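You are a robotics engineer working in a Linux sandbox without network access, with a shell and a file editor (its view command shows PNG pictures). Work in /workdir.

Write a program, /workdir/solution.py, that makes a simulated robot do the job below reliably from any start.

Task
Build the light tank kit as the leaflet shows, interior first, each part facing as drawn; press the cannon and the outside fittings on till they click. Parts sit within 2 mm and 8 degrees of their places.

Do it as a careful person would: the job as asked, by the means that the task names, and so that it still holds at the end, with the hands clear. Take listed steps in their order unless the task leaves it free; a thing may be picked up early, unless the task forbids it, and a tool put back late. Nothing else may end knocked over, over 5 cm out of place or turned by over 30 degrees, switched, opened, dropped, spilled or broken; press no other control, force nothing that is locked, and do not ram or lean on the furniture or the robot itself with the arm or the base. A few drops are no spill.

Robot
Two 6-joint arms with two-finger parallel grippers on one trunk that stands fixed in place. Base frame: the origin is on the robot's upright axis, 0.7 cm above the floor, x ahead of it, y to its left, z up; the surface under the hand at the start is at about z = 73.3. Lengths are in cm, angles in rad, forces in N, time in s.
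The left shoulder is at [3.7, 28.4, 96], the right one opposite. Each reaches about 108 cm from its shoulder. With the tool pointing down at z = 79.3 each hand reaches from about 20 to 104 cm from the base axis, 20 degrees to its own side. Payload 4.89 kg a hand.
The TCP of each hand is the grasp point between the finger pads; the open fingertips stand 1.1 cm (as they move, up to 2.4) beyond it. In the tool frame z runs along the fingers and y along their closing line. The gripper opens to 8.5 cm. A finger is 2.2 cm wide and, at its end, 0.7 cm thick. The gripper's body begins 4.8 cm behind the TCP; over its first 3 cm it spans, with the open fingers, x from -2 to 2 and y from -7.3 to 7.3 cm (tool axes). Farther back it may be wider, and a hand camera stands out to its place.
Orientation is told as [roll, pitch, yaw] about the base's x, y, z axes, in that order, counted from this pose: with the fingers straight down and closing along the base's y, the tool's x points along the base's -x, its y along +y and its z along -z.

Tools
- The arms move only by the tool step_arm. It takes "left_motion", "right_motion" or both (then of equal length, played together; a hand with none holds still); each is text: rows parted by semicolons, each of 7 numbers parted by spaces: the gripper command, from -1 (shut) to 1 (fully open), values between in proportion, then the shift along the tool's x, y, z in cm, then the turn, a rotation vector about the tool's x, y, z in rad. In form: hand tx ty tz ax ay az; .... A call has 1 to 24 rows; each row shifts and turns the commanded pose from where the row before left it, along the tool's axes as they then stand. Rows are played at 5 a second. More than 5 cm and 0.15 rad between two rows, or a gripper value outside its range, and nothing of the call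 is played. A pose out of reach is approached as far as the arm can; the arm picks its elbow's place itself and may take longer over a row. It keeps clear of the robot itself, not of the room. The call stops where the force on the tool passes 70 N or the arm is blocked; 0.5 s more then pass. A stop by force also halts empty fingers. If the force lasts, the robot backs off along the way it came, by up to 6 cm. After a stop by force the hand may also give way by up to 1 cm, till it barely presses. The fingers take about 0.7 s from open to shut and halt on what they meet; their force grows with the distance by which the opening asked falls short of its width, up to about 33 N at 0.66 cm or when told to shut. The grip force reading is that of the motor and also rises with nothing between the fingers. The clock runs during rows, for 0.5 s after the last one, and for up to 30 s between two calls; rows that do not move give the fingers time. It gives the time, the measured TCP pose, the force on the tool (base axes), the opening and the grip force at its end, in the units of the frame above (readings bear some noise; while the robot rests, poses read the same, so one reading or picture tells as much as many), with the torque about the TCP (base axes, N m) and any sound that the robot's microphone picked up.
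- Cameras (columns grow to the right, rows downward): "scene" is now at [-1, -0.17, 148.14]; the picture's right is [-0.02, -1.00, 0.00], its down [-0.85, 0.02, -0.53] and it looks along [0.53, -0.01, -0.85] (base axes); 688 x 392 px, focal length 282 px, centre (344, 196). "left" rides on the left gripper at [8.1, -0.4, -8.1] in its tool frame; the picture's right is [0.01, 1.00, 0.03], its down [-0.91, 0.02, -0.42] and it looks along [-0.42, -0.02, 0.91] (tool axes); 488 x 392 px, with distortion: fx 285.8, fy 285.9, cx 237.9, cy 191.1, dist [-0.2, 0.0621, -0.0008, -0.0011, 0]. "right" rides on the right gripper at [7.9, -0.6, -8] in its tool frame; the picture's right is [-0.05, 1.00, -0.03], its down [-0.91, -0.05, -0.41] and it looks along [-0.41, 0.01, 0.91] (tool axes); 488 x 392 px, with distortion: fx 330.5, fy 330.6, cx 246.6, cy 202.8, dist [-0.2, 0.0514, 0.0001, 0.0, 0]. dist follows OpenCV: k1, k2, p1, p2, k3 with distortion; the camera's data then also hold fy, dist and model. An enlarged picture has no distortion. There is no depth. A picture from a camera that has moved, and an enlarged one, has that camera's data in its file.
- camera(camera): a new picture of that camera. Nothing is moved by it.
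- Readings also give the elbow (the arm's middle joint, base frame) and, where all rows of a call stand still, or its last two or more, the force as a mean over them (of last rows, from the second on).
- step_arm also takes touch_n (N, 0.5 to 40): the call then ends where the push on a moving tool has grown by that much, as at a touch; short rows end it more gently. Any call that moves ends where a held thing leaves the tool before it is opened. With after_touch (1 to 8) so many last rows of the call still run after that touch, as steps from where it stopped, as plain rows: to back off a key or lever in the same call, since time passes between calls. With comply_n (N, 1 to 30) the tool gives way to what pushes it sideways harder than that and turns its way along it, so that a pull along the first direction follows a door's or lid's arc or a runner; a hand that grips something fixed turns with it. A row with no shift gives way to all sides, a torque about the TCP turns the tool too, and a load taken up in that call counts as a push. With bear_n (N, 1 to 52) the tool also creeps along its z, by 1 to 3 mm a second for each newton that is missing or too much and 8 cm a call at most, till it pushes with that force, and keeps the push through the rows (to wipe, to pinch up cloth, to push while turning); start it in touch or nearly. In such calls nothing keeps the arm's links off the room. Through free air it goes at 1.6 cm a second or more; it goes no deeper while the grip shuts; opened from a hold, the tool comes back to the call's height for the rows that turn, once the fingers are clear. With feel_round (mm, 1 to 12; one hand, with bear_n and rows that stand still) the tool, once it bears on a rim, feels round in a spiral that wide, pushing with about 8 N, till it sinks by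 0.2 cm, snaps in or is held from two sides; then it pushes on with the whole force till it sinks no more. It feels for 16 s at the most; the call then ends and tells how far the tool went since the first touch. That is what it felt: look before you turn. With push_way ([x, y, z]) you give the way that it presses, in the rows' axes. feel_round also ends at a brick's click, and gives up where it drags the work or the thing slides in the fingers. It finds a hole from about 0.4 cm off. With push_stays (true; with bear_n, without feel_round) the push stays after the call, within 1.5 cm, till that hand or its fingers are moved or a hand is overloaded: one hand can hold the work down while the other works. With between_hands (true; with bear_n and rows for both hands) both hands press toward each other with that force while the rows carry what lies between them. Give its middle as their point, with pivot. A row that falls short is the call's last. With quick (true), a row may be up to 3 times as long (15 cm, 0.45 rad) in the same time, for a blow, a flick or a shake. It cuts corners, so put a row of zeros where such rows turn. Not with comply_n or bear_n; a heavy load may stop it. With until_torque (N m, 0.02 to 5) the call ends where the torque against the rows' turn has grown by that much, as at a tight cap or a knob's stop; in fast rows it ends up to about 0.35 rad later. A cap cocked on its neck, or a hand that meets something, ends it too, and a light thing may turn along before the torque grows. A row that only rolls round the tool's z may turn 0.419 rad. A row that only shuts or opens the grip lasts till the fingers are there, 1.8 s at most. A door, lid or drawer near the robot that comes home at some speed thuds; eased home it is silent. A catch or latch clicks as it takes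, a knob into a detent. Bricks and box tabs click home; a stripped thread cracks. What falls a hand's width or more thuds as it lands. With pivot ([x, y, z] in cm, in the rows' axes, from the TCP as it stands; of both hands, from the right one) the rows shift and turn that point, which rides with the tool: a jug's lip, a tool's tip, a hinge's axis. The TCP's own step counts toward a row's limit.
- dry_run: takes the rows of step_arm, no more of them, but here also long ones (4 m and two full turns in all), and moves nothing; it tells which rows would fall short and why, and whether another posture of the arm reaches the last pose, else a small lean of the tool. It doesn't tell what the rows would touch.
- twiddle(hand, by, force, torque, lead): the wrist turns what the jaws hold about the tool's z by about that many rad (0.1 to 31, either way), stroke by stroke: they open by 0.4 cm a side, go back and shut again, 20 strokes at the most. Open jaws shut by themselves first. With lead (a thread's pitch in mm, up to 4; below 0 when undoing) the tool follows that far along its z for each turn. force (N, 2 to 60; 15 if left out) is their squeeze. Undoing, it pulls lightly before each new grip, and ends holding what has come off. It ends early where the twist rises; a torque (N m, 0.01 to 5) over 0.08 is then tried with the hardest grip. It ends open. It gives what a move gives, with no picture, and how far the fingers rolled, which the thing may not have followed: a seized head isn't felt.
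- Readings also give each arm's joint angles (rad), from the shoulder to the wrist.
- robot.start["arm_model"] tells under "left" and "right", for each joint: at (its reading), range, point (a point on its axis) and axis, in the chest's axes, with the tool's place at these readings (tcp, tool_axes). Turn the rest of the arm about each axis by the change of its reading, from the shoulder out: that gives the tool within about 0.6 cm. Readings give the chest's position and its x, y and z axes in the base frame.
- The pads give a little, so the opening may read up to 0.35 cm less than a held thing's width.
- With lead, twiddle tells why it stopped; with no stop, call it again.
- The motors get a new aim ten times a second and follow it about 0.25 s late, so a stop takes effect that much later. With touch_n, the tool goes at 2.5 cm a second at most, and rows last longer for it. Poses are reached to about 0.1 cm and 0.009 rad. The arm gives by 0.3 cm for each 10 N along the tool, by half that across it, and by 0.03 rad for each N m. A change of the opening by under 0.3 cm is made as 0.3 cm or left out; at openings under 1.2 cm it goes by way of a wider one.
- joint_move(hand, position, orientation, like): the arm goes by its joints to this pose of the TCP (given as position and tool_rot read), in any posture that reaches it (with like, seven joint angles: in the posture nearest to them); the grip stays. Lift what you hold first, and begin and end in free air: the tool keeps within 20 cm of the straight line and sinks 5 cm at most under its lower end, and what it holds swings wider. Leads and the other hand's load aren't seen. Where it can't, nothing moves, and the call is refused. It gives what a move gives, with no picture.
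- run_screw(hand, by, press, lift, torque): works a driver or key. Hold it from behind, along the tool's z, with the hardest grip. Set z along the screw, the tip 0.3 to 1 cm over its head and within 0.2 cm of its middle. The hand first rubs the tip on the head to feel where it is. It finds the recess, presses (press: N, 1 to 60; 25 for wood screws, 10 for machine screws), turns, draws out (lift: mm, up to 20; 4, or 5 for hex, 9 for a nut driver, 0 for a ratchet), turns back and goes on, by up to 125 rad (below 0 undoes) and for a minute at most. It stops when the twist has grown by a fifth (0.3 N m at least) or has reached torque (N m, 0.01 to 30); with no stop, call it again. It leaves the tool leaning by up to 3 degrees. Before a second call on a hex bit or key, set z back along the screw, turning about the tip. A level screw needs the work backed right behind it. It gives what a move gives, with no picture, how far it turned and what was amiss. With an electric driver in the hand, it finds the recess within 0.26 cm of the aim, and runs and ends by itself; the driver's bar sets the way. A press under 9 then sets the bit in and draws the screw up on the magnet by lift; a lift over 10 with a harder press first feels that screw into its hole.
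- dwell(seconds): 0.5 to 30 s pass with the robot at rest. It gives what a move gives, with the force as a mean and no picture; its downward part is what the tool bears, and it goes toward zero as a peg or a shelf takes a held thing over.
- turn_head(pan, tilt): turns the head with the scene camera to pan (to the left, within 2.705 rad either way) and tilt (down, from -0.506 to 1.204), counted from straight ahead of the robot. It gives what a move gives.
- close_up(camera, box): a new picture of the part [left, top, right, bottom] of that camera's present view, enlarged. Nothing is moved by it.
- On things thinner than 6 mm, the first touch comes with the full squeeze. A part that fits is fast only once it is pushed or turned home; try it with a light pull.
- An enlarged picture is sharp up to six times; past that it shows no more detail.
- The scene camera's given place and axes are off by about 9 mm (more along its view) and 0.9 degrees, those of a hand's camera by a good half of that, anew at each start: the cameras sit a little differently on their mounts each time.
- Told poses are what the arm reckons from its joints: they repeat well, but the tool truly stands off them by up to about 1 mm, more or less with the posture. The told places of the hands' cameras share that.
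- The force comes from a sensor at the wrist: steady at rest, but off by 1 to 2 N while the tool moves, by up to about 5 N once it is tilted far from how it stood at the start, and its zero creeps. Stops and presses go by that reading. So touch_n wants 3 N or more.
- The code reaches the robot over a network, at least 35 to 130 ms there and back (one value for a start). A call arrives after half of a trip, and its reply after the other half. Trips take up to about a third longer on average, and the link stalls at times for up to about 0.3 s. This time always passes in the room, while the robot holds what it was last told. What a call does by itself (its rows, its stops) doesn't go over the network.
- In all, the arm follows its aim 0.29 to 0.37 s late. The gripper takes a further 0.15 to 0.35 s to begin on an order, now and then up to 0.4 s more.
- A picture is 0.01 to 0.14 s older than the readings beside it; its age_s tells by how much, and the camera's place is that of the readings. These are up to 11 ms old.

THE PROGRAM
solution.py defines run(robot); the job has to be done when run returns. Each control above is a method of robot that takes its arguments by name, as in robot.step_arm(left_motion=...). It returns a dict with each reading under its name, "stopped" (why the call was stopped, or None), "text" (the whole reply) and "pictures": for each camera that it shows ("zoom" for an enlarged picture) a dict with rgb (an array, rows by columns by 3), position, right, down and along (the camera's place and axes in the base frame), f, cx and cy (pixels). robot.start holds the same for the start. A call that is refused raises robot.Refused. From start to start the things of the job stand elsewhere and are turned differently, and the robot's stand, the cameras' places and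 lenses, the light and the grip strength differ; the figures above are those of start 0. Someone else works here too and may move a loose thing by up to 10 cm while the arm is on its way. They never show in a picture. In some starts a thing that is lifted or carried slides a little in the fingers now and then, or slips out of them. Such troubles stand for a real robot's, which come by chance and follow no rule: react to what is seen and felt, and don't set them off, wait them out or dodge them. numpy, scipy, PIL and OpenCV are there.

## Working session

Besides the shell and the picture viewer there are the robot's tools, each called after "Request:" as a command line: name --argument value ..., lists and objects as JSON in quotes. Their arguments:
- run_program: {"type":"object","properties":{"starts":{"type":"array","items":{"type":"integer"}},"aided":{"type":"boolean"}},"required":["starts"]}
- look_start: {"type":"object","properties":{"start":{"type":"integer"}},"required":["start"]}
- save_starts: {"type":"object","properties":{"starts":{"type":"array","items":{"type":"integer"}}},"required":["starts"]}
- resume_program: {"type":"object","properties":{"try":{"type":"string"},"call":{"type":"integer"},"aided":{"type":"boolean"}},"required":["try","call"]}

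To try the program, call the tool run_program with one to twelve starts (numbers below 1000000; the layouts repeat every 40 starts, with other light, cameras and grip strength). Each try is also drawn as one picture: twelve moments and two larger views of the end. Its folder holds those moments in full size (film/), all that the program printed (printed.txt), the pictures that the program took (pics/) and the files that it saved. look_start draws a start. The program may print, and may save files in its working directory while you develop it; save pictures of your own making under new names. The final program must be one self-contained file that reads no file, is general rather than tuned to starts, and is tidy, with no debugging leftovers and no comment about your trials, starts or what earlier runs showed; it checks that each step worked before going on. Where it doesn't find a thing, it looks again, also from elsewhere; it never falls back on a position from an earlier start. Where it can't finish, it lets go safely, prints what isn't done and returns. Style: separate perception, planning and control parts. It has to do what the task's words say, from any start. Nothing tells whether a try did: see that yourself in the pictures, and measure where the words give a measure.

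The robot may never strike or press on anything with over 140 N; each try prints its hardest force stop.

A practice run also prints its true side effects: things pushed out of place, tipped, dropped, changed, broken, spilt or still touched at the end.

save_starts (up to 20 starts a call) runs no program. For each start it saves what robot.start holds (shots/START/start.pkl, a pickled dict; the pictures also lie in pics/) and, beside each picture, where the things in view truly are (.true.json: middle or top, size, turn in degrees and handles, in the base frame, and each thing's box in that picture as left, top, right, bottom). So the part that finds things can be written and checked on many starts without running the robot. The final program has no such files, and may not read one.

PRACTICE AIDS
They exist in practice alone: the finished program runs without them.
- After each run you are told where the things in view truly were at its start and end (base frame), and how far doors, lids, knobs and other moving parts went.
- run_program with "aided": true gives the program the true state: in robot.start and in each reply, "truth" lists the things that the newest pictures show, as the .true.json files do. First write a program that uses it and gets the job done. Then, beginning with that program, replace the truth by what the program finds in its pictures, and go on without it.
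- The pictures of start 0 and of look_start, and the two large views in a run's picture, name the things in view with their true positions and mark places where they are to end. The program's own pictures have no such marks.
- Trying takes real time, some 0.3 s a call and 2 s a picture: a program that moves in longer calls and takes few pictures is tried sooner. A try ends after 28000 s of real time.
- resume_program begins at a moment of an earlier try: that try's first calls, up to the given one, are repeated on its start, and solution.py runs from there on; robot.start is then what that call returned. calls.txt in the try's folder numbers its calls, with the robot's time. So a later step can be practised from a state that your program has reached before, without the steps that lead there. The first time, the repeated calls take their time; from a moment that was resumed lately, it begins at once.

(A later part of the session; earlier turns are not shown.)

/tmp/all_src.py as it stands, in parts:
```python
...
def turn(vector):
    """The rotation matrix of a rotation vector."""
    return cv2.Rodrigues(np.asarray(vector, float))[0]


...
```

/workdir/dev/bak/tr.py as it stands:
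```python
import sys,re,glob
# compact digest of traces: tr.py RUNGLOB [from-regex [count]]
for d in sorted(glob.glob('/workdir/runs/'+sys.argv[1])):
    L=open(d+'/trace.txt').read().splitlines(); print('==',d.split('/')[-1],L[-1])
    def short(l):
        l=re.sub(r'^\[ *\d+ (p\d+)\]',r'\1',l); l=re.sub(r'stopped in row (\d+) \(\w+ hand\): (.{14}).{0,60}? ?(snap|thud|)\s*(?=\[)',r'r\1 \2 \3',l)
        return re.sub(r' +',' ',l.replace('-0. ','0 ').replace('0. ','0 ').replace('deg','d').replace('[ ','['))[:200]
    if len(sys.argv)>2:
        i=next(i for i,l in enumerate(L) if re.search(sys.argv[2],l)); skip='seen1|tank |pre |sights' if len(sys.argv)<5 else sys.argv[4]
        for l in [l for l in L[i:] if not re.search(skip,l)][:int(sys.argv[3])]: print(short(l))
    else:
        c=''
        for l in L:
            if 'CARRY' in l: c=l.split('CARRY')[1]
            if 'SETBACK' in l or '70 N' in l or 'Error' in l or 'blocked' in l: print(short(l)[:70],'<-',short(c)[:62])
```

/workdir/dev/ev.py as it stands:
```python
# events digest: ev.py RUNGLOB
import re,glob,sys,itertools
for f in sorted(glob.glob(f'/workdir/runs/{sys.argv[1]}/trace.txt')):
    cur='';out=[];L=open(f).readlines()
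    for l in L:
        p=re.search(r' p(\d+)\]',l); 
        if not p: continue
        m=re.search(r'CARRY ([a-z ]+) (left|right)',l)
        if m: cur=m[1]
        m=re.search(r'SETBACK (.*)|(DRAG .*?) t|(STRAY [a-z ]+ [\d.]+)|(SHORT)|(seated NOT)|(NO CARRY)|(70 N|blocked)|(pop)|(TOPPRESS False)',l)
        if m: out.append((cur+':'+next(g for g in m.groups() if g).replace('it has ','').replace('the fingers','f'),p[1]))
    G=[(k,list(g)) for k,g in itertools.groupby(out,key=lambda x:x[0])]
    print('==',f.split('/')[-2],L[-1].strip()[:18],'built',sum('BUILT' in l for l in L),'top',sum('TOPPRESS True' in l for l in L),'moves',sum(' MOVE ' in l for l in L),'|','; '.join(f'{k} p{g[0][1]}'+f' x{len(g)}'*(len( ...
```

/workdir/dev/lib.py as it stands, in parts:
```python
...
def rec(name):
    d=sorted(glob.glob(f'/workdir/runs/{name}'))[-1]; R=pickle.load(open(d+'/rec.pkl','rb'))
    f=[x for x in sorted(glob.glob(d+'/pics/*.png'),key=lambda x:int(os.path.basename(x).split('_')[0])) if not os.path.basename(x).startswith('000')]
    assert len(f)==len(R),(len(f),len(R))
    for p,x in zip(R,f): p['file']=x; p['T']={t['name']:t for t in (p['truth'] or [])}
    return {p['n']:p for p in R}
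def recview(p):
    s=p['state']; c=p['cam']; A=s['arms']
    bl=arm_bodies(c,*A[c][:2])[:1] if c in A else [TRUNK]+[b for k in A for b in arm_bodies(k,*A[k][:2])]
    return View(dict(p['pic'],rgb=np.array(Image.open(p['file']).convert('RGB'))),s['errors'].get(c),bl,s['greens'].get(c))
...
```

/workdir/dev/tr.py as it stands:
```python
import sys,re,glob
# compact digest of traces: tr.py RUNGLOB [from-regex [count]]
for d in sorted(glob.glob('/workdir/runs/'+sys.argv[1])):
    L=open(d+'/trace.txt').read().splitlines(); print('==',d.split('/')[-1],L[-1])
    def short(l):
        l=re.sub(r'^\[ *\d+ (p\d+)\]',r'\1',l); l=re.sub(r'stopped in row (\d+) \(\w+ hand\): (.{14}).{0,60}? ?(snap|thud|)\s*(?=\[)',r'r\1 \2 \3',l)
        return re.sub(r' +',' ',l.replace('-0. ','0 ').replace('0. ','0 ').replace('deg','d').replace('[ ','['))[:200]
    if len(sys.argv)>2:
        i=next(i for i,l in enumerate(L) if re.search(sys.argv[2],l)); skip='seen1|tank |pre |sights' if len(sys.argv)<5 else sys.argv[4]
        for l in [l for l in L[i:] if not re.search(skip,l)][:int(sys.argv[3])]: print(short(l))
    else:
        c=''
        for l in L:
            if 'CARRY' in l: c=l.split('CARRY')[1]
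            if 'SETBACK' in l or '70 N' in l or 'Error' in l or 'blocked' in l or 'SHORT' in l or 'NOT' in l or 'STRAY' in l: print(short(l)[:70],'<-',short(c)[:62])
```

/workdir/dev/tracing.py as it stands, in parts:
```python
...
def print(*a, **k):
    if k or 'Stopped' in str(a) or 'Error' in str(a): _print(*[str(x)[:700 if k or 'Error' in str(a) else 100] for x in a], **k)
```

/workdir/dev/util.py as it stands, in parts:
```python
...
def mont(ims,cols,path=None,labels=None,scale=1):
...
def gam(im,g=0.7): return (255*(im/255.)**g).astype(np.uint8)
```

Request:
run_program --starts '[15,18,21,23,24,26,28,29,30]' --aided true

```text
start 15: the program ran to its end; ended at 1441 s after 678 calls; force stops 0; side effects: none; picture: runs/021_start15/film.png
truly, at the start (base frame, cm): tank lower hull middle [48.1, -0.1, 76.6], turned -157.0 degrees; model gearbox middle [58.5, 30.4, 75.7], turned 59.0 degrees; model seat middle [32.1, 37.2, 75.9], turned -174.0 degrees; shell bin middle [38.2, -23.7, 75.9], turned 179.0 degrees; model engine middle [63.4, -28.0, 75.8], turned -24.0 degrees; model radiator middle [58.6, 36.9, 75.8], turned -95.0 degrees; model fuel cell middle [32.0, -14.1, 74.9], turned -166.0 degrees; tank nose deck middle [49.0, 33.8, 75.2], turned -77.0 degrees; tank turret deck middle [48.8, 24.6, 75.2], turned 81.0 degrees; tank grille deck middle [47.7, -32.4, 74.9], turned -33.0 degrees; tank exhaust deck middle [49.5, -19.8, 75.3], turned 41.0 degrees; tank turret middle [39.3, -42.4, 74.8], turned -85.0 degrees; model cannon middle [39.4, 20.9, 74.9], turned 122.0 degrees; tank cupola middle [31.1, 17.7, 73.9], turned -165.0 degrees; model searchlight middle [60.6, -36.7, 74.2], turned 81.0 degrees; round tank hatch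 middle [45.8, 18.1, 74.6], turned -10.0 degrees
truly, at the end (base frame, cm): tank lower hull middle [47.9, 0.0, 76.6], turned -157.0 degrees; model gearbox middle [39.8, -3.5, 77.4], turned 23.0 degrees; model engine middle [51.8, 1.7, 77.5], turned 23.0 degrees; model radiator middle [55.3, 3.1, 77.5], turned -157.0 degrees; tank nose deck middle [40.2, -3.3, 79.9], turned -157.0 degrees; tank turret deck middle [45.9, -0.8, 79.9], turned -157.0 degrees; tank grille deck middle [51.3, 1.5, 79.5], turned -157.0 degrees; tank exhaust deck middle [56.5, 3.7, 79.9], turned -157.0 degrees; tank turret middle [44.9, -1.3, 82.2], turned -156.0 degrees; model cannon middle [38.4, -4.2, 82.1], turned -156.0 degrees; tank cupola middle [47.3, -1.2, 84.2], turned 158.0 degrees; model searchlight middle [43.9, 0.3, 84.5], turned -155.0 degrees; round tank hatch middle [40.9, -6.3, 81.2], turned -65.0 degrees; model locker middle [48.3, -6.5, 79.4], turned -157.0 degrees; model fuel drum middle [58.4, -2.2, 79.9], turned -157.0 degrees; model locker middle [43.5, 4.8, 79.4], turned -157.0 degrees

start 18: the program ran to its end; ended at 1327 s after 601 calls; force stops 0; side effects: none; picture: runs/021_start18/film.png
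truly, at the start (base frame, cm): tank lower hull middle [51.2, -0.2, 77.6], turned -93.0 degrees; model gearbox middle [59.4, 28.1, 76.9], turned 129.0 degrees; model seat middle [67.2, 23.2, 76.1], turned 3.0 degrees; shell bin middle [58.3, -31.8, 76.9], turned -21.0 degrees; model engine middle [59.1, -23.7, 76.9], turned 43.0 degrees; model radiator middle [39.6, -10.2, 76.9], turned -66.0 degrees; model fuel cell middle [59.6, 33.6, 76.9], turned 19.0 degrees; tank nose deck middle [42.9, -41.8, 76.1], turned 175.0 degrees; tank turret deck middle [49.3, -23.1, 76.4], turned 168.0 degrees; tank grille deck middle [50.8, 32.0, 76.1], turned 94.0 degrees; tank exhaust deck middle [50.9, 21.9, 76.5], turned -91.0 degrees; tank turret middle [35.9, -25.2, 76.8], turned 146.0 degrees; model cannon middle [42.2, 23.3, 76.1], turned 83.0 degrees; tank cupola middle [36.7, 21.6, 76.0], turned -120.0 degrees; model searchlight middle [31.8, -42.4, 75.0], turned -4.0 degrees; round tank hatch middle [61.3, 15.7, 75.9], turned -31.0 degrees
truly, at the end (base frame, cm): tank lower hull middle [51.2, -0.2, 77.6], turned -93.0 degrees; model gearbox middle [50.9, -8.0, 78.3], turned 87.0 degrees; model seat middle [51.0, -5.0, 78.5], turned -93.0 degrees; model fuel cell middle [51.7, 8.8, 78.3], turned -93.0 degrees; tank nose deck middle [50.9, -7.6, 80.5], turned -93.0 degrees; tank turret deck middle [51.2, -2.1, 80.5], turned -93.0 degrees; tank grille deck middle [51.4, 3.1, 80.2], turned -93.0 degrees; tank exhaust deck middle [51.7, 8.1, 80.6], turned -93.0 degrees; tank turret middle [51.2, -3.0, 82.6], turned -93.0 degrees; model cannon middle [50.8, -9.3, 82.5], turned -93.0 degrees; tank cupola middle [52.1, -1.1, 84.3], turned -93.0 degrees; model searchlight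 middle [49.6, -3.1, 84.6], turned -93.0 degrees; round tank hatch middle [53.5, -8.2, 81.7], turned -44.0 degrees; model locker middle [56.6, -2.4, 80.1], turned 87.0 degrees; model fuel drum middle [46.2, 7.8, 80.5], turned -93.0 degrees; model locker middle [45.7, -1.8, 80.1], turned -93.0 degrees

start 21: the program ran to its end; ended at 1320 s after 606 calls; force stops 0; side effects: none; picture: runs/021_start21/film.png
truly, at the start (base frame, cm): tank lower hull middle [71.5, 8.2, 77.0], turned -82.0 degrees; model gearbox middle [74.4, 35.7, 76.2], turned 160.0 degrees; model seat middle [56.6, 14.0, 76.3], turned -93.0 degrees; shell bin middle [80.3, -39.1, 75.4], turned 28.0 degrees; model engine middle [64.7, -36.0, 75.4], turned 50.0 degrees; model radiator middle [59.2, 5.2, 76.2], turned 37.0 degrees; model fuel cell middle [83.4, -9.4, 76.2], turned 74.0 degrees; tank nose deck middle [89.0, -40.2, 74.8], turned -179.0 degrees; tank turret deck middle [87.9, -25.1, 75.7], turned 148.0 degrees; tank grille deck middle [65.7, 34.9, 75.4], turned 101.0 degrees; tank exhaust deck middle [67.4, 28.2, 75.8], turned 96.0 degrees; tank turret middle [60.5, -18.3, 76.1], turned -33.0 degrees; model cannon middle [57.6, 27.6, 75.4], turned -89.0 degrees; tank cupola middle [53.1, 28.3, 75.3], turned 141.0 degrees; model searchlight middle [55.3, -32.0, 74.3], turned 83.0 degrees; round tank hatch middle [58.6, 34.7, 75.2], turned 167.0 degrees
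truly, at the end (base frame, cm): tank lower hull middle [71.5, 8.2, 77.0], turned -82.0 degrees; model gearbox middle [72.7, 0.1, 77.7], turned 99.0 degrees; model seat middle [72.3, 3.2, 77.9], turned -82.0 degrees; model radiator middle [70.4, 15.5, 77.8], turned -82.0 degrees; model fuel cell middle [70.2, 17.4, 77.7], turned 98.0 degrees; tank nose deck middle [72.7, 0.5, 80.0], turned -82.0 degrees; tank turret deck middle [71.9, 6.2, 80.0], turned -82.0 degrees; tank grille deck middle [71.0, 11.6, 79.7], turned -82.0 degrees; tank exhaust deck middle [70.3, 16.7, 80.0], turned -81.0 degrees; tank turret middle [72.0, 5.2, 82.2], turned -82.0 degrees; model cannon middle [73.0, -1.3, 82.0], turned -82.0 degrees; tank cupola middle [72.6, 7.4, 84.0], turned 131.0 degrees; model searchlight middle [70.4, 4.8, 84.2], turned -82.0 degrees; round tank hatch middle [75.5, 0.5, 81.2], turned 134.0 degrees; model locker middle [77.4, 7.0, 79.6], turned 98.0 degrees; model fuel drum middle [64.8, 15.3, 80.0], turned 97.0 degrees

start 23: the program ran to its end; ended at 1238 s after 575 calls; force stops 0; side effects: none; picture: runs/021_start23/film.png
truly, at the start (base frame, cm): tank lower hull middle [51.1, -5.0, 76.6], turned -86.0 degrees; model gearbox middle [58.0, 23.9, 75.8], turned -119.0 degrees; model seat middle [32.8, -1.1, 76.0], turned -145.0 degrees; shell bin middle [57.8, -48.7, 75.1], turned -58.0 degrees; model engine middle [57.8, -32.0, 75.9], turned 100.0 degrees; model radiator middle [58.4, 29.8, 75.9], turned -135.0 degrees; model fuel cell middle [33.6, -14.1, 75.8], turned -120.0 degrees; tank nose deck middle [47.9, -49.5, 74.5], turned 167.0 degrees; tank turret deck middle [49.1, -24.6, 75.4], turned 166.0 degrees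; tank grille deck middle [50.2, 27.6, 75.1], turned -84.0 degrees; tank exhaust deck middle [32.7, -40.9, 75.4], turned 47.0 degrees; tank turret middle [50.2, 19.3, 75.8], turned 172.0 degrees; model cannon middle [40.9, 18.8, 75.1], turned 83.0 degrees; tank cupola middle [35.3, 8.0, 75.0], turned 86.0 degrees; model searchlight middle [50.8, 10.5, 74.9], turned 177.0 degrees; round tank hatch middle [53.1, -36.0, 74.8], turned -89.0 degrees
truly, at the end (base frame, cm): tank lower hull middle [51.1, -5.0, 76.6], turned -86.0 degrees; model gearbox middle [51.6, -13.1, 77.4], turned 94.0 degrees; model engine middle [50.9, -1.3, 77.4], turned -86.0 degrees; model radiator middle [50.6, 2.2, 77.4], turned 94.0 degrees; tank nose deck middle [51.5, -12.7, 79.6], turned -86.0 degrees; tank turret deck middle [51.2, -7.1, 79.6], turned -86.0 degrees; tank grille deck middle [50.9, -1.7, 79.3], turned -86.0 degrees; tank exhaust deck middle [50.6, 3.4, 79.6], turned -86.0 degrees; tank turret middle [51.3, -8.1, 81.7], turned -87.0 degrees; model cannon middle [51.7, -14.5, 81.6], turned -87.0 degrees; tank cupola middle [52.0, -6.0, 83.5], turned 48.0 degrees; model searchlight middle [49.7, -8.4, 83.7], turned -87.0 degrees; round tank hatch middle [54.3, -13.0, 80.8], turned -75.0 degrees; model locker middle [56.7, -6.7, 79.2], turned -86.0 degrees; model fuel drum middle [56.1, 3.2, 79.6], turned 94.0 degrees; model locker middle [45.7, -7.4, 79.2], turned -86.0 degrees

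start 24: the program ran to its end; ended at 1156 s after 523 calls; force stops 0; side effects: none; picture: runs/021_start24/film.png
truly, at the start (base frame, cm): tank lower hull middle [52.2, 5.0, 77.5], turned -75.0 degrees; model gearbox middle [55.5, 35.3, 76.6], turned -87.0 degrees; model seat middle [63.9, 37.3, 75.2], turned 34.0 degrees; shell bin middle [63.0, -22.5, 76.7], turned 63.0 degrees; model engine middle [65.8, -29.4, 76.7], turned -138.0 degrees; model radiator middle [53.8, 42.7, 76.7], turned -75.0 degrees; model fuel cell middle [39.0, -29.0, 76.6], turned -10.0 degrees; tank nose deck middle [44.0, 39.3, 76.1], turned 65.0 degrees; tank turret deck middle [55.9, -14.8, 76.1], turned -59.0 degrees; tank grille deck middle [47.5, 28.4, 75.8], turned 100.0 degrees; tank exhaust deck middle [52.7, -28.4, 76.2], turned 68.0 degrees; tank turret middle [36.2, -17.0, 76.6], turned -102.0 degrees; model cannon middle [36.8, 26.1, 75.8], turned 123.0 degrees; tank cupola middle [31.5, 24.3, 75.7], turned 67.0 degrees; model searchlight middle [58.5, -39.5, 75.1], turned 132.0 degrees; round tank hatch middle [59.8, 39.1, 75.5], turned 57.0 degrees
truly, at the end (base frame, cm): tank lower hull middle [52.1, 5.0, 77.5], turned -75.0 degrees; model gearbox middle [54.4, -3.5, 78.3], turned 105.0 degrees; model seat middle [53.5, -0.3, 78.5], turned -76.0 degrees; model radiator middle [50.1, 12.7, 78.4], turned 105.0 degrees; tank nose deck middle [54.3, -3.1, 80.7], turned -75.0 degrees; tank turret deck middle [52.7, 2.9, 80.7], turned -75.0 degrees; tank grille deck middle [51.1, 8.6, 80.4], turned -75.0 degrees; tank exhaust deck middle [49.7, 14.0, 80.8], turned -75.0 degrees; tank turret middle [53.0, 1.8, 83.1], turned -75.0 degrees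; model cannon middle [54.8, -5.0, 82.9], turned -75.0 degrees; tank cupola middle [53.3, 4.2, 85.0], turned 105.0 degrees; model searchlight middle [51.3, 1.1, 85.3], turned -75.0 degrees; round tank hatch middle [57.3, -2.8, 82.0], turned 39.0 degrees; model locker middle [46.8, 1.3, 80.3], turned 105.0 degrees; model fuel drum middle [44.0, 11.9, 80.8], turned 105.0 degrees; model locker middle [58.5, 4.4, 80.3], turned -74.0 degrees

start 26: the program ran to its end; ended at 1389 s after 621 calls; force stops 0; side effects: none; picture: runs/021_start26/film.png
truly, at the start (base frame, cm): tank lower hull middle [41.2, -4.5, 77.9], turned -88.0 degrees; model gearbox middle [50.0, 25.0, 77.0], turned 114.0 degrees; model seat middle [51.1, 10.7, 77.2], turned 100.0 degrees; shell bin middle [48.6, -48.6, 76.3], turned -5.0 degrees; model engine middle [36.5, -32.9, 77.1], turned -7.0 degrees; model radiator middle [47.8, 29.5, 77.1], turned -68.0 degrees; model fuel cell middle [40.4, -22.1, 77.0], turned -149.0 degrees; tank nose deck middle [33.7, -50.5, 75.6], turned -50.0 degrees; tank turret deck middle [53.2, -37.4, 76.1], turned -96.0 degrees; tank grille deck middle [40.3, 18.9, 76.2], turned -89.0 degrees; tank exhaust deck middle [38.4, 27.7, 76.6], turned 85.0 degrees; tank turret middle [29.1, -27.2, 77.0], turned 90.0 degrees; model cannon middle [29.8, 14.4, 76.2], turned 99.0 degrees; tank cupola middle [24.3, 12.8, 76.1], turned -179.0 degrees; model searchlight middle [44.4, -44.1, 75.1], turned -115.0 degrees; round tank hatch middle [42.6, 13.4, 75.9], turned -137.0 degrees
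truly, at the end (base frame, cm): tank lower hull middle [41.2, -4.5, 77.9], turned -89.0 degrees; model gearbox middle [41.4, -13.6, 78.8], turned 92.0 degrees; model seat middle [41.3, -10.1, 78.9], turned -88.0 degrees; model radiator middle [41.0, 3.8, 78.8], turned -89.0 degrees; tank nose deck middle [41.4, -13.1, 81.3], turned -89.0 degrees; tank turret deck middle [41.3, -6.7, 81.3], turned -89.0 degrees; tank grille deck middle [41.1, -0.7, 80.9], turned -89.0 degrees; tank exhaust deck middle [41.0, 5.0, 81.3], turned -88.0 degrees; tank turret middle [41.3, -7.8, 83.7], turned -89.0 degrees; model cannon middle [41.5, -15.1, 83.5], turned -89.0 degrees; tank cupola middle [42.2, -5.5, 85.7], turned -179.0 degrees; model searchlight middle [39.6, -8.1, 86.0], turned -89.0 degrees; round tank hatch middle [44.6, -13.6, 82.6], turned -148.0 degrees; model locker middle [35.0, -6.9, 80.8], turned 92.0 degrees; model fuel drum middle [47.2, 4.6, 81.3], turned 91.0 degrees; model locker middle [47.5, -6.6, 80.8], turned -88.0 degrees

start 28: the program ran to its end; ended at 2376 s after 947 calls; force stops 0; side effects: none; picture: runs/021_start28/film.png
truly, at the start (base frame, cm): tank lower hull middle [60.5, 4.6, 77.2], turned -85.0 degrees; model gearbox middle [66.1, 33.7, 76.4], turned -115.0 degrees; model seat middle [50.8, 1.9, 76.6], turned -120.0 degrees; shell bin middle [52.6, -38.1, 75.7], turned -10.0 degrees; model engine middle [58.8, -17.5, 76.5], turned -95.0 degrees; model radiator middle [66.4, 38.8, 76.5], turned 165.0 degrees; model fuel cell middle [60.0, -10.6, 76.4], turned 162.0 degrees; tank nose deck middle [63.3, -27.4, 75.9], turned 11.0 degrees; tank turret deck middle [70.1, -42.3, 75.1], turned -160.0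 degrees; tank grille deck middle [57.0, 26.0, 75.6], turned 95.0 degrees; tank exhaust deck middle [56.2, 33.9, 76.0], turned 96.0 degrees; tank turret middle [52.5, -19.6, 76.4], turned 113.0 degrees; model cannon middle [47.2, 26.1, 75.6], turned -45.0 degrees; tank cupola middle [68.0, 22.8, 75.5], turned 24.0 degrees; model searchlight middle [73.9, -29.1, 75.4], turned 159.0 degrees; round tank hatch middle [55.3, 44.7, 74.5], turned 20.0 degrees
truly, at the end (base frame, cm): tank lower hull middle [60.5, 4.6, 77.2], turned -85.0 degrees; model gearbox middle [61.3, -3.6, 78.0], turned 95.0 degrees; model seat middle [60.9, -0.5, 78.1], turned -84.0 degrees; model engine middle [60.1, 8.6, 78.0], turned -84.0 degrees; model radiator middle [59.7, 12.1, 78.0], turned 95.0 degrees; model fuel cell middle [59.6, 14.1, 78.0], turned 96.0 degrees; tank nose deck middle [61.2, -3.2, 80.3], turned -84.0 degrees; tank turret deck middle [60.7, 2.6, 80.3], turned -84.0 degrees; tank grille deck middle [57.0, 26.1, 75.6], turned 95.0 degrees; tank exhaust deck middle [65.6, -8.5, 79.1], turned 153.0 degrees; tank turret middle [52.5, -19.6, 76.4], turned 113.0 degrees; model cannon middle [47.4, 26.3, 75.6], turned -41.0 degrees; tank cupola middle [68.0, 22.8, 75.5], turned 24.0 degrees; model searchlight middle [73.9, -29.1, 75.4], turned 159.0 degrees; round tank hatch middle [55.3, 44.7, 74.5], turned 20.0 degrees; model locker middle [64.2, 27.9, 75.5], turned -80.0 degrees
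t)
    ~~~~~~~~~~~~~^^^^^^
  File "solution.py", line 2085, in build_in
    self.take_stock()
    ~~~~~~~~~~~~~~~^^
  File "solution.py", line 2229, in take_stock
    view = self.eyes.panorama(work_area(world, 3.0))
  File "solution.py", line 2037, in panorama
    piece = self._view('scene', self._enlarged('scene', low + cell * tile - 1, low + (cell + 1) * tile + 1))
                                ~~~~~~~~~~~~~~^^^^^^^^^^^^^^^^^^^^^^^^^^^^^^^^^^^^^^^^^^^^^^^^^^^^^^^^^^^^^
  File "solution.py", line 2003, in _enlarged
    return self.robot.close_up(camera=camera, box=[*low.tolist(), *high.tolist()])['pictures']['zoom']
           ~~~~~~~~~~~~~~~~~~~^^^^^^^^^^^^^^^^^^^^^^^^^^^^^^^^^^^^^^^^^^^

start 29: the program ran to its end; ended at 1423 s after 723 calls; force stops 0; side effects: none; picture: runs/021_start29/film.png
truly, at the start (base frame, cm): tank lower hull middle [48.3, -9.4, 77.9], turned -79.0 degrees; model gearbox middle [56.6, 21.9, 77.0], turned 92.0 degrees; model seat middle [33.2, 14.8, 77.2], turned -140.0 degrees; shell bin middle [42.1, -55.4, 76.3], turned 117.0 degrees; model engine middle [56.4, -38.9, 77.1], turned 151.0 degrees; model radiator middle [56.6, 28.2, 77.1], turned -167.0 degrees; model fuel cell middle [36.7, -3.9, 77.0], turned -148.0 degrees; tank nose deck middle [37.0, -24.9, 76.5], turned 164.0 degrees; tank turret deck middle [39.7, -43.2, 76.5], turned 131.0 degrees; tank grille deck middle [47.9, 24.5, 76.2], turned 83.0 degrees; tank exhaust deck middle [47.9, 15.4, 76.6], turned -85.0 degrees; tank turret middle [45.2, -30.2, 77.0], turned -81.0 degrees; model cannon middle [37.3, 14.0, 76.2], turned 102.0 degrees; tank cupola middle [39.7, 23.1, 76.1], turned 96.0 degrees; model searchlight middle [51.6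, -49.5, 75.1], turned -52.0 degrees; round tank hatch middle [55.7, 7.2, 76.0], turned 1.0 degrees
truly, at the end (base frame, cm): tank lower hull middle [48.4, -9.5, 77.9], turned -79.0 degrees; model gearbox middle [50.0, -18.0, 78.7], turned 101.0 degrees; model radiator middle [47.0, -1.9, 78.7], turned 101.0 degrees; tank nose deck middle [49.9, -17.6, 81.0], turned -79.0 degrees; tank turret deck middle [48.8, -11.6, 81.0], turned -79.0 degrees; tank grille deck middle [47.7, -6.1, 80.7], turned -79.0 degrees; tank exhaust deck middle [46.7, -0.7, 81.1], turned -79.0 degrees; tank turret middle [46.8, -13.6, 83.3], turned -75.0 degrees; model cannon middle [48.6, -20.3, 83.2], turned -75.0 degrees; tank cupola middle [39.8, 23.1, 76.1], turned 96.0 degrees; model searchlight middle [47.4, -13.3, 85.5], turned -79.0 degrees; round tank hatch middle [55.7, 7.2, 76.0], turned 1.0 degrees; model locker middle [58.6, 16.0, 76.1], turned 180.0 degrees; model fuel drum middle [27.9, -12.4, 75.3], turned 67.0 degrees; model locker middle [57.7, -50.0, 75.3], turned 91.0 degrees; model fuel drum middle [58.3, -24.5, 76.2], turned 172.0 degrees
Stopped: the searchlight could not be built in. Parts not built in: searchlight, cupola, hatch, crat

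start 30: the program ran to its end; ended at 1169 s after 542 calls; force stops 0; side effects: none; picture: runs/021_start30/film.png
truly, at the start (base frame, cm): tank lower hull middle [56.3, 0.9, 76.7], turned -85.0 degrees; model gearbox middle [60.3, 32.0, 76.0], turned 154.0 degrees; model seat middle [43.9, 28.4, 76.1], turned -130.0 degrees; shell bin middle [58.2, -43.2, 75.2], turned 110.0 degrees; model engine middle [68.9, -36.4, 76.0], turned -1.0 degrees; model radiator middle [61.6, 38.4, 76.0], turned 108.0 degrees; model fuel cell middle [44.1, 9.3, 76.0], turned -46.0 degrees; tank nose deck middle [49.4, -41.1, 75.1], turned -171.0 degrees; tank turret deck middle [57.5, -23.0, 75.5], turned 109.0 degrees; tank grille deck middle [53.9, 22.0, 75.2], turned 100.0 degrees; tank exhaust deck middle [50.2, 33.5, 75.6], turned 79.0 degrees; tank turret middle [43.5, -26.3, 75.9], turned 43.0 degrees; model cannon middle [45.0, 20.6, 75.2], turned 109.0 degrees; tank cupola middle [40.7, 41.5, 74.2], turned 60.0 degrees; model searchlight middle [62.6, -39.7, 74.5], turned 105.0 degrees; round tank hatch middle [36.9, 28.1, 75.0], turned -1.0 degrees
truly, at the end (base frame, cm): tank lower hull middle [56.3, 0.9, 76.7], turned -85.0 degrees; model gearbox middle [56.9, -7.0, 77.5], turned 95.0 degrees; model engine middle [55.9, 4.6, 77.5], turned 95.0 degrees; model radiator middle [55.6, 8.1, 77.5], turned 95.0 degrees; tank nose deck middle [56.9, -6.6, 79.6], turned -85.0 degrees; tank turret deck middle [56.5, -1.1, 79.6], turned -85.0 degrees; tank grille deck middle [56.0, 4.2, 79.3], turned -85.0 degrees; tank exhaust deck middle [55.5, 9.2, 79.7], turned -85.0 degrees; tank turret middle [56.6, -2.0, 81.7], turned -85.0 degrees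; model cannon middle [57.2, -8.3, 81.6], turned -84.0 degrees; tank cupola middle [57.2, 0.1, 83.5], turned -5.0 degrees; model searchlight middle [55.0, -2.3, 83.7], turned -84.0 degrees; round tank hatch middle [59.7, -6.8, 80.8], turned -14.0 degrees; model locker middle [51.0, -1.5, 79.3], turned 95.0 degrees; model fuel drum middle [50.1, 8.2, 79.7], turned 95.0 degrees; model locker middle [61.9, -0.5, 79.3], turned 95.0 degrees
```

```bash
cd /workdir/dev; python ev.py '021_*' | cut -c1-700; python tr.py '021_start29' 'CARRY cannon.*SEAT' 200 'seen1|pre ' | awk '/push/{n++; if (n%3) next} {print}' | head -44 | cut -c1-130;  python tr.py '021_start28' 'CARRY exh.*SEAT' 24 | cut -c1-150
```

```text
== 021_start15 [1889 p237] END built 19 top 5 moves 5 | turret deck:slipped from f p79; turret deck:STRAY turret deck 0.16 p96; turret deck:STRAY turret deck 0.77 p124; hatch:seated NOT p172; drum:slipped from f p213
== 021_start18 [1736 p176] END built 19 top 7 moves 5 | drum:f did not get hold of it p145
== 021_start21 [1678 p195] END built 19 top 6 moves 5 | nose deck:slipped from f p73; turret deck:slipped from f p90; turret:seated NOT p122; drum:moved p176
== 021_start23 [1601 p201] END built 19 top 3 moves 4 | gearbox:moved p36; turret:f did not get hold of it p112; crate:STRAY drum 0.32 p176; drum:STRAY drum 0.45 p181; drum:STRAY drum 0.42 p189; drum:STRAY drum 0.41 p194
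== 021_start24 [1482 p162] END built 19 top 4 moves 3 | drum:seated NOT p151
== 021_start26 [1786 p180] END built 19 top 7 moves 7 | 
== 021_start28 [2591 p421] END built 8 top 0 moves 4 | exhaust deck:slipped from f p85 x2; exhaust deck:STRAY exhaust deck 0.18 p118; exhaust deck:STRAY exhaust deck 0.13 p136; exhaust deck:STRAY exhaust deck 0.18 p138; exhaust deck:it is nowhere to be seen p192; exhaust deck:STRAY exhaust deck 0.15 p218; exhaust deck:STRAY exhaust deck 0.10 p220; exhaust deck:it is nowhere to be seen p274; exhaust deck:STRAY exhaust deck 0.11 p300; exhaust deck:STRAY exhaust deck 0.14 p302; exhaust deck:SHORT p332; exhaust deck:the left arm has fallen short p332; exhaust deck:STRAY exhaust deck 0.18 p358; exhaust deck:STRAY exhaust deck 0.11 p360; exhaust deck:it is nowhere to be seen p414
== 021_start29 [2232 p201] END built 12 top 0 moves 3 | cannon:slipped from f p100; searchlight:it does not go onto its pegs p132; searchlight:seated NOT p149; searchlight:TOPPRESS False p149 x8; searchlight:the searchlight could not be built in p201
== 021_start30 [1456 p183] END built 19 top 4 moves 2 | turret deck:moved p76; turret:f did not get hold of it p108; hatch:seated NOT p149
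== 021_start29 [2232 p201] END
p99 CARRY cannon right c1.0 t0/0 Y z0.52 w2.65 f0.00 o1.1 SEAT
p100 held 2.64 [0.06 0 0.01] [0 0 0.]d
p100 let go at [-26. -5.94 -1.43] [0 -0.5 170.8]d 0.0
p100 SETBACK it has slipped from the fingers
p113 seen2 cannon 0.71 [37.3 13.9 76.2] t0; cupola 0.72 [39.8 23. 76.1] t0 | unseen []
p113 CARRY cannon right c1.0 t0/0 Y z0.52 w2.65 f0.00 o1.1 SEAT
p114 held 2.64 [0 0 0.02] [0 0 0.]d
p115 load 0.87 [0 0.04 0 ] [0.1 0 0 ]d*
p115 tank 0.77 [0.02 0.02 -0.03] [0 0 0.]d
p116 load 0.75 [-0.05 -0.05 0 ] [0 0 -0.]d*
p116 tank 0.78 [-0.02 -0.03 0 ] [0 0 0.1]d
p116 right r12 changed by as snap[49.6 -15.95 85.13] [0.5, 0.4, 1.2] 2.64
p116 let go at [-0.01 0.05 0.03] [0.1 0.4 0 ]d 2.64
p117 seated 0.82 [0.01 0.09 0 ] [0 0 0.8]d* | 0.85 [-0.08 0.11 0.14] [0.6 0.7 0.8]d
p117 BUILT cannon
p119 seen2 crate 0.69 [57.7 -50 75.3] t0; searchlight 0.64 [51.5 -49.6 75.1] t85 | unseen []
p121 seen4 crate 0.72 [57.7 -50 75.3] t0; searchlight 0.67 [51.6 -49.6 75.1] t86 | unseen []
p121 CARRY searchlight right c8.0 t26/59 X z0.80 w2.24 f0.22 o1.1 MOVE [36.5 -15.3 76.37]
p122 held 2.24 [-0.02 0 -0.02] [0 0 0.]d
p122 right r17 changed by as [35. -13.76 77.48] [1.9, -3.2, 1.4] 2.24
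p122 let go at [ 0.05 -10.88 -8.94] [ 0.2 -0.4 124.3]d 2.24
p124 seen2 searchlight 0.72 [36.4 -15.3 76.4] t0 | unseen []
p124 CARRY searchlight right c1.2 t0/0 Y z0.38 w1.43 f0.00 o1.1 SEAT
p125 held 1.41 [-0.05 0 0.05] [0 0 0.]d
p126 load 0.53 [-0.05 0.04 0 ] [0 0 -0.5]d*
p126 tank 0.82 [-0.03 -0.01 0.01] [0 0 0.]d
p127 load 0.59 [0.02 -0.02 0 ] [0 0 -0.1]d*
p127 tank 0.84 [0 0 0.01] [0 0 0.]d
p127 right r7 changed by as [47.34 -13.33 87.86] [0.5, 0.3, 1.8] 1.41
p127 right push [47.35 -13.33 87.71] [-0.2, -1.5, 12.8] 1.41
p127 right push [47.34 -13.32 87.67] [-1.0, 0.5, 18.9] 1.41
p127 right bear3 [47.35 -13.31 87.74] [0.0, 0.3, 4.1] 1.41
p128 load 0.58 [0 0.01 0 ] [0 0 -0.2]d*
p128 tank 0.83 [-0.01 -0.01 -0.01] [0 0 0.]d
p128 right r8 changed by as [47.28 -13.33 87.87] [0.7, 0.4, 1.4] 1.41
p128 right push [47.35 -13.32 87.72] [-1.5, -0.9, 12.3] 1.41
p128 right push [47.36 -13.32 87.68] [-0.8, -0.4, 7.5] 1.41
p128 right bear3 [47.37 -13.31 87.75] [0.1, 0.4, 2.9] 1.41
p129 load 0.60 [-0.04 0.03 0 ] [0 0 -0.1]d*
p129 tank 0.82 [0 0.03 0.01] [0 0 -0.]d
p129 right r9 changed by as [47.37 -13.4 87.86] [0.3, 0.6, 1.4] 1.41
p129 right push [47.41 -13.39 87.7 ] [-1.1, -1.6, 16.4] 1.41
p129 right bear3 [47.44 -13.42 87.77] [0.1, 0.4, 3.1] 1.41
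== 021_start28 [2591 p421] END
p84 CARRY exhaust deck left c2.2 t0/0 X z0.85 w5.20 f0.00 o1.1 SEAT
p85 held 5.20 [0.01 0 -0.01] [0 0 0.]d
p85 left push r19 the held thing [58.14 22.34 85.92] [1.1, 0.6, -1.1] 1.96
p85 let go at [-9.25 -0.55 3.85] [0 0 79.6]d 0.0
p85 SETBACK it has slipped from the fingers
p95 seen2 cannon 0.70 [47.3 26.3 75.6] t0; exhaust deck 0.67 [47. 20.7 76. ] t178; drum 0.69 [48.4 12. 75.6] t86 | unseen []
p97 seen4 cannon 0.74 [47.4 26.3 75.6] t0; exhaust deck 0.66 [47.1 20.7 76. ] t179; drum 0.71 [48.5 12. 75.6] t86 | unseen []
p97 CARRY exhaust deck left c4.7 t30/60 X z1.40 w5.20 f0.00 o1.1 MOVE [64.99 -16.73 79.33]
p98 held 5.20 [-0.07 0 0.11] [0 0 0.]d
p98 left r18 changed by as [63.9 -17.87 79.84] [-2.4, 2.7, 1.3] 5.2
p98 let go at [31.17 1.52 0.31] [ 37.5 -104.1 -104.7]d 5.2
p100 seen2 exhaust deck 0.57 [65. -16.7 79.3] t90 | unseen []
p102 seen4 exhaust deck 0.55 [65. -16.7 79.3] t89 | unseen []
p102 CARRY exhaust deck right c4.2 t44/45 X z1.04 w5.20 f0.00 o1.1 MOVE [64.99 -16.73 75.97]
p103 held 5.20 [0.01 0 0.01] [0 0 0.]d
p103 right r18 changed by as [65.01 -17.61 77.27] [1.5, 0.5, 0.0] 5.2
p103 let go at [30.33 2.48 -4.33] [0 0 -95.4]d 5.2
p105 seen2 exhaust deck 0.71 [65. -16.6 76. ] t0 | unseen []
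p105 CARRY exhaust deck left c2.3 t0/0 X z0.85 w5.20 f0.00 o1.1 SEAT
p106 held 5.20 [-0.04 0 -0.01] [0 0 0.]d
p106 left push r11 the held thing [62.95 -4.61 85.88] [0.3, 1.1, -1.0] 0.16
p106 let go at [18.02 1.51 3.83] [-0.2 -0.4 -56.7]d 0.0
p106 SETBACK it has slipped from the fingers
p116 seen2 | unseen ['exhaust deck']
```

```bash
cd /workdir/dev && cat hist.py | head -20; python - <<'EOF'
from lib import *
R=rec('021_start29'); last=None
for n in range(113,129):
    t=R[n]['T'].get('tank turret'); c=R[n]['T'].get('model cannon'); print(n,R[n]['cam'],R[n]['where'][-5:-3],t and (t['centre'],t['yaw'],t['tilt']),c and c['centre'],R[n]['state']['arms']['right'][0][:3,3].round(),R[n]['state']['arms']['right'][0][:3,2].round(1))
mont([gam(recview(R[n]).rgb,.7) for n in (117,123,124,126)],2,'v/a.png')
EOF
```

```text
from lib import *
R=rec(sys.argv[1]); last={}
for n,p in R.items():
    for k,t in p['T'].items():
        v=(tuple(t['centre']),t['yaw'],t['tilt'])
        if (len(sys.argv)<3 or sys.argv[2] in k) and v!=last.get(k): print(n,k,v)
        last[k]=v
113 right ['inspect', 'look_closely'] ([49.0, -12.6, 83.3], -79.0, 0) [37.3, 13.9, 76.2] [45. 14. 90.] [-0.2  0.3 -0.9]
114 right ['pick_up', 'last_look'] ([49.0, -12.6, 83.3], -79.0, 0) [37.3, 13.9, 76.2] [38. 11. 83.] [-0. -0. -1.]
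115 right ['seat', 'sight_load_and_tank'] ([49.0, -12.6, 83.3], -79.0, 0) [50.3, -19.4, 87.4] [ 50. -16.  89.] [-0. -0. -1.]
116 right ['seat', 'sight_load_and_tank'] ([49.0, -12.6, 83.3], -79.0, 0) [50.2, -19.6, 84.2] [ 50. -16.  86.] [-0. -0. -1.]
117 right ['move_once', 'seat'] ([48.9, -12.5, 83.3], -78.0, 0) [50.3, -19.3, 83.2] [ 50. -16.  91.] [-0.  0. -1.]
118 right ['inspect', 'look_closely'] ([48.9, -12.5, 83.3], -78.0, 0) [50.3, -19.3, 83.2] [ 59. -47.  89.] [-0. -0. -1.]
119 right ['inspect', 'look_closely'] ([48.9, -12.5, 83.3], -78.0, 0) [50.3, -19.3, 83.2] [ 46. -54.  89.] [ 0.  0. -1.]
120 right ['inspect', 'look_closely'] ([48.9, -12.5, 83.3], -78.0, 0) [50.3, -19.3, 83.2] [ 44. -52.  89.] [-0.  0. -1.]
121 right ['inspect', 'look_closely'] ([48.9, -12.5, 83.3], -78.0, 0) [50.3, -19.3, 83.2] [ 57. -45.  89.] [-0.  0. -1.]
122 right ['pick_up', 'last_look'] ([48.9, -12.5, 83.3], -78.0, 0) [50.3, -19.3, 83.2] [ 51. -50.  82.] [ 0.3  0.3 -0.9]
123 right ['inspect', 'look_closely'] ([48.9, -12.5, 83.3], -78.0, 0) [50.3, -19.3, 83.2] [34. -8. 90.] [-0. -0. -1.]
124 right ['inspect', 'look_closely'] ([48.9, -12.5, 83.3], -78.0, 0) [50.3, -19.3, 83.2] [ 41. -20.  90.] [ 0.  0. -1.]
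125 right ['pick_up', 'last_look'] ([48.9, -12.5, 83.3], -78.0, 0) [50.3, -19.3, 83.2] [ 37. -15.  83.] [ 0.  0. -1.]
126 right ['seat', 'sight_load_and_tank'] ([48.9, -12.5, 83.3], -78.0, 0) [50.3, -19.3, 83.2] [ 47. -14.  89.] [-0. -0. -1.]
127 right ['seat', 'sight_load_and_tank'] ([48.9, -12.5, 83.3], -78.0, 0) [50.3, -19.3, 83.2] [ 47. -13.  88.] [-0. -0. -1.]
128 right ['seat', 'sight_load_and_tank'] ([48.9, -12.5, 83.3], -78.0, 0) [50.3, -19.3, 83.2] [ 47. -13.  88.] [-0. -0. -1.]
```

View /workdir/dev/v/a.png

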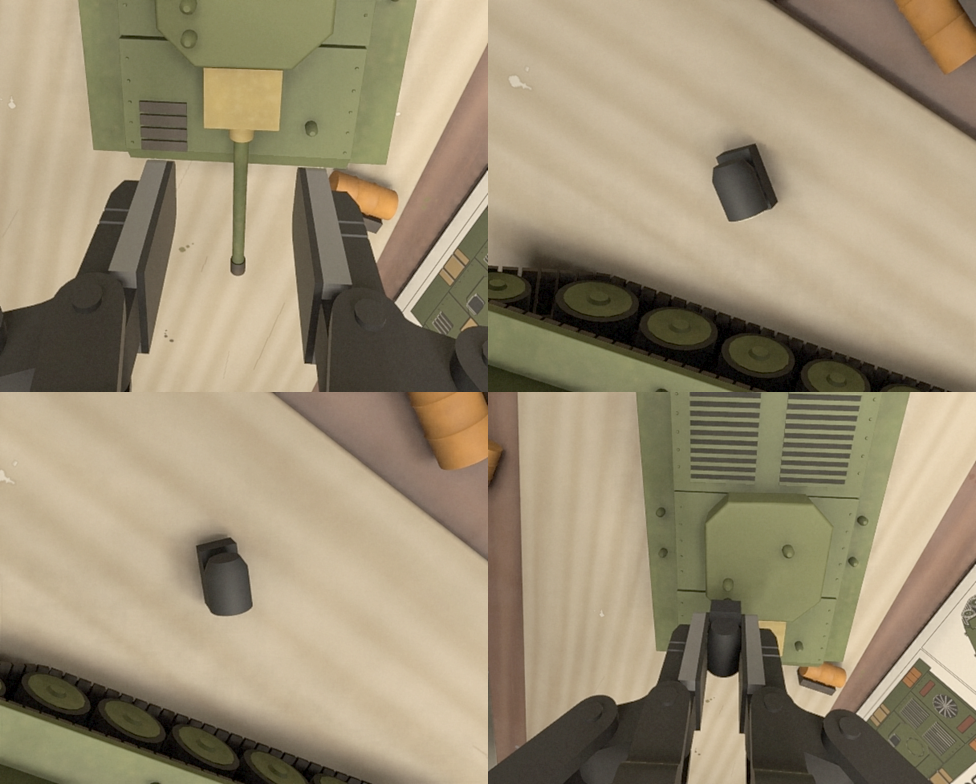

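```bash
cd /workdir/dev && python - <<'EOF'
from lib import *
R=rec('021_start29'); last=None
for n in range(124,156):
    t=R[n]['T'].get('tank turret'); c=R[n]['T'].get('model searchlight')
    if t and c:
        s=(t['centre'],t['yaw'],t['tilt'],c['centre'],c['yaw'],c['tilt'])
        if s!=last: print(n,R[n]['where'][-4],*s,((np.array(c['centre'])-t['centre'])@turn(Z*np.radians(t['yaw']))/R[n]['state']['size']).round(2))
        last=s
mont([gam(recview(R[n]).rgb,.6)[60:300,110:380].repeat(2,0).repeat(2,1) for n in (127,129)],2,'v/a.png')
EOF
python tr.py '021_start29' 'p130' 200 'seen1|pre |tank' | awk '/push/{n++; if (n%3) next} {print}' | head -48 | cut -c1-130;
```

```text
124 look_closely [48.9, -12.5, 83.3] -78.0 0 [36.5, -15.3, 76.4] 47.0 0 [  0.16 -12.47  -6.77]
126 sight_load_and_tank [48.9, -12.5, 83.3] -78.0 0 [47.3, -13.3, 87.6] -79.0 0 [ 0.44 -1.7   4.22]
127 sight_load_and_tank [48.9, -12.5, 83.3] -78.0 0 [47.2, -13.1, 86.6] -80.0 0 [ 0.23 -1.75  3.24]
128 sight_load_and_tank [48.9, -12.5, 83.3] -78.0 0 [47.3, -13.1, 86.6] -80.0 0 [ 0.25 -1.66  3.24]
129 sight_load_and_tank [49.0, -12.5, 83.3] -78.0 0 [47.2, -13.2, 86.6] -80.0 1 [ 0.3  -1.87  3.24]
130 sight_load_and_tank [49.0, -12.6, 83.3] -78.0 0 [47.2, -13.1, 86.6] -80.0 0 [ 0.11 -1.83  3.24]
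131 sight_load_and_tank [49.0, -12.6, 83.3] -78.0 0 [47.3, -13.1, 86.6] -80.0 1 [ 0.13 -1.73  3.24]
132 sight_load_and_tank [49.0, -12.5, 83.3] -79.0 0 [47.3, -13.2, 86.5] -80.0 1 [ 0.36 -1.77  3.14]
133 build_in [49.0, -12.5, 83.3] -79.0 0 [36.4, -17.3, 76.4] -1.0 0 [  2.26 -13.04  -6.77]
147 sight_load_and_tank [49.0, -12.5, 83.3] -79.0 0 [47.4, -13.2, 87.9] -79.0 2 [ 0.37 -1.67  4.51]
148 sight_load_and_tank [49.0, -12.5, 83.3] -79.0 0 [47.2, -12.9, 86.9] -79.0 2 [ 0.05 -1.81  3.53]
149 seat [49.0, -12.5, 83.3] -79.0 0 [47.3, -12.9, 86.1] -80.0 0 [ 0.07 -1.71  2.75]
150 look_closely [46.6, -13.6, 83.3] -80.0 0 [41.2, -15.3, 76.0] 91.0 86 [ 0.72 -5.51 -7.16]
155 look_closely [46.3, -13.9, 83.3] -76.0 0 [35.7, -11.2, 76.0] 135.0 86 [-5.09 -9.45 -7.16]
== 021_start29 [2232 p201] END
p130 load 0.50 [0.03 -0.06 0 ] [0 0 -0.]d*
p130 right r9 changed by as [47.26 -13.19 87.79] [0.6, 0.1, 0.8] 1.41
p130 right push [47.26 -13.18 87.78] [-3.3, -2.0, 17.8] 1.41
p130 right bear3 [47.27 -13.18 87.79] [-0.1, -0.1, 2.9] 1.41
p131 load 0.64 [-0.02 0.04 0 ] [0 0 -0.]d*
p131 right r8 changed by as [47.5 -13.32 87.8 ] [-0.3, -0.3, 2.9] 1.41
p131 right push [47.49 -13.3 87.73] [-1.2, -0.9, 8.6] 1.41
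p131 right push [47.48 -13.31 87.72] [-0.9, -0.1, 19.3] 1.41
p131 right bear3 [47.5 -13.29 87.75] [-0.3, -0.1, 4.3] 1.41
p132 load 0.61 [-0.05 -0.01 0 ] [0 0 -0.]d*
p132 right r10 changed by as [47.18 -13.26 87.78] [0.2, 0.8, 1.1] 1.41
p132 right push [47.18 -13.26 87.77] [-3.4, -0.9, 15.3] 1.41
p132 right push [47.18 -13.27 87.77] [-2.6, -0.7, 9.7] 1.41
p132 right bear3 [47.21 -13.26 87.77] [-1.3, -0.4, 5.0] 1.41
p132 SETBACK it does not go onto its pegs
p132 right r18 changed by as [36.53 -17.35 77.79] [0.2, 0.3, 0.3] 1.41
p132 let go at [ 1.98 -11.41 -9.47] [0.4 0 79. ]d 1.41
p145 seen2 searchlight 0.67 [36.3 -17.4 76.4] t0 | unseen []
p145 CARRY searchlight right c1.2 t0/0 Y z0.38 w1.43 f0.00 o1.1 SEAT
p146 held 1.41 [-0.04 0 0 ] [0 0 0.]d
p147 load 0.44 [-0.23 0.03 0 ] [0 0 -0.2]d*
p148 load 0.60 [0.01 -0.01 0 ] [0 0 -0.]d*
p148 right r9 changed by as [47.38 -13.09 87.51] [-0.2, 0.3, 1.4] 1.41
p148 let go at [-0.04 0.05 0.33] [0 0.2 -0.2]d 1.41
p149 seated NOT 0.55 [0.06 0.04 0 ] [0 0 -0.7]d | 0.79 [-0.2 0.05 0.57] [0.6 0.1 -0.3]d*
p149 TOUCH searchlight ('right', array([47.32, -13.16, 88.95]), np.float64(0.0))
p149 right r7 changed by as [47.33 -13.18 89.54] [-0.2, 0.1, 0.2] 0.0
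p149 right push [47.27 -13.15 88.79] [-0.4, 0.2, 0.3] 0.0
p149 right bear3 [47.29 -13.13 88.3 ] [-0.4, 0.7, 0.0] 0.0
p149 TOPPRESS False
p151 seen2 searchlight 0.43 [41.2 -15.5 76.1] t87 | unseen []
p153 seen4 searchlight 0.58 [41.2 -15.3 76. ] t86 | unseen []
p153 CARRY searchlight right c4.7 t11/10 X z1.31 w2.24 f0.00 o0.6 MOVE [35.63 -11.27 75.99]
p154 held 2.24 [-0.04 0 0.01] [0 0 0.]d
p154 right r18 changed by as [35.16 -11.72 78.28] [0.2, -0.1, 0.5] 2.24
p154 let go at [-4.71 -10.15 -8.51] [-32. 104.3 -110.5]d 2.24
p156 seen2 searchlight 0.68 [35.6 -11.2 76. ] t85 | unseen []
p158 seen4 searchlight 0.67 [35.6 -11.2 76. ] t86 | unseen []
p158 CARRY searchlight right c8.1 t26/59 X z0.80 w2.24 f0.22 o1.1 MOVE [35.63 -11.27 76.37]
p159 held 2.24 [-0.05 0 0.04] [0 0 0.]d
p159 right r17 changed by as [34.12 -9.74 77.48] [1.8, -4.1, 1.5] 2.24
p159 let go at [-4.09 -11.02 -8.94] [ 0.3 0.3 -55.7]d 2.24
p161 seen2 searchlight 0.72 [35.6 -11.1 76.4] t0 | unseen []
p161 CARRY searchlight right c1.2 t0/0 Y z0.38 w1.43 f0.00 o1.1 SEAT
p162 held 1.41 [0.01 0 0 ] [0 0 0.]d
p163 load 0.57 [-0.05 0.02 0 ] [0 0 -0.]d*
p164 load 0.56 [-0.01 0.01 0 ] [0 0 -0.4]d*
```

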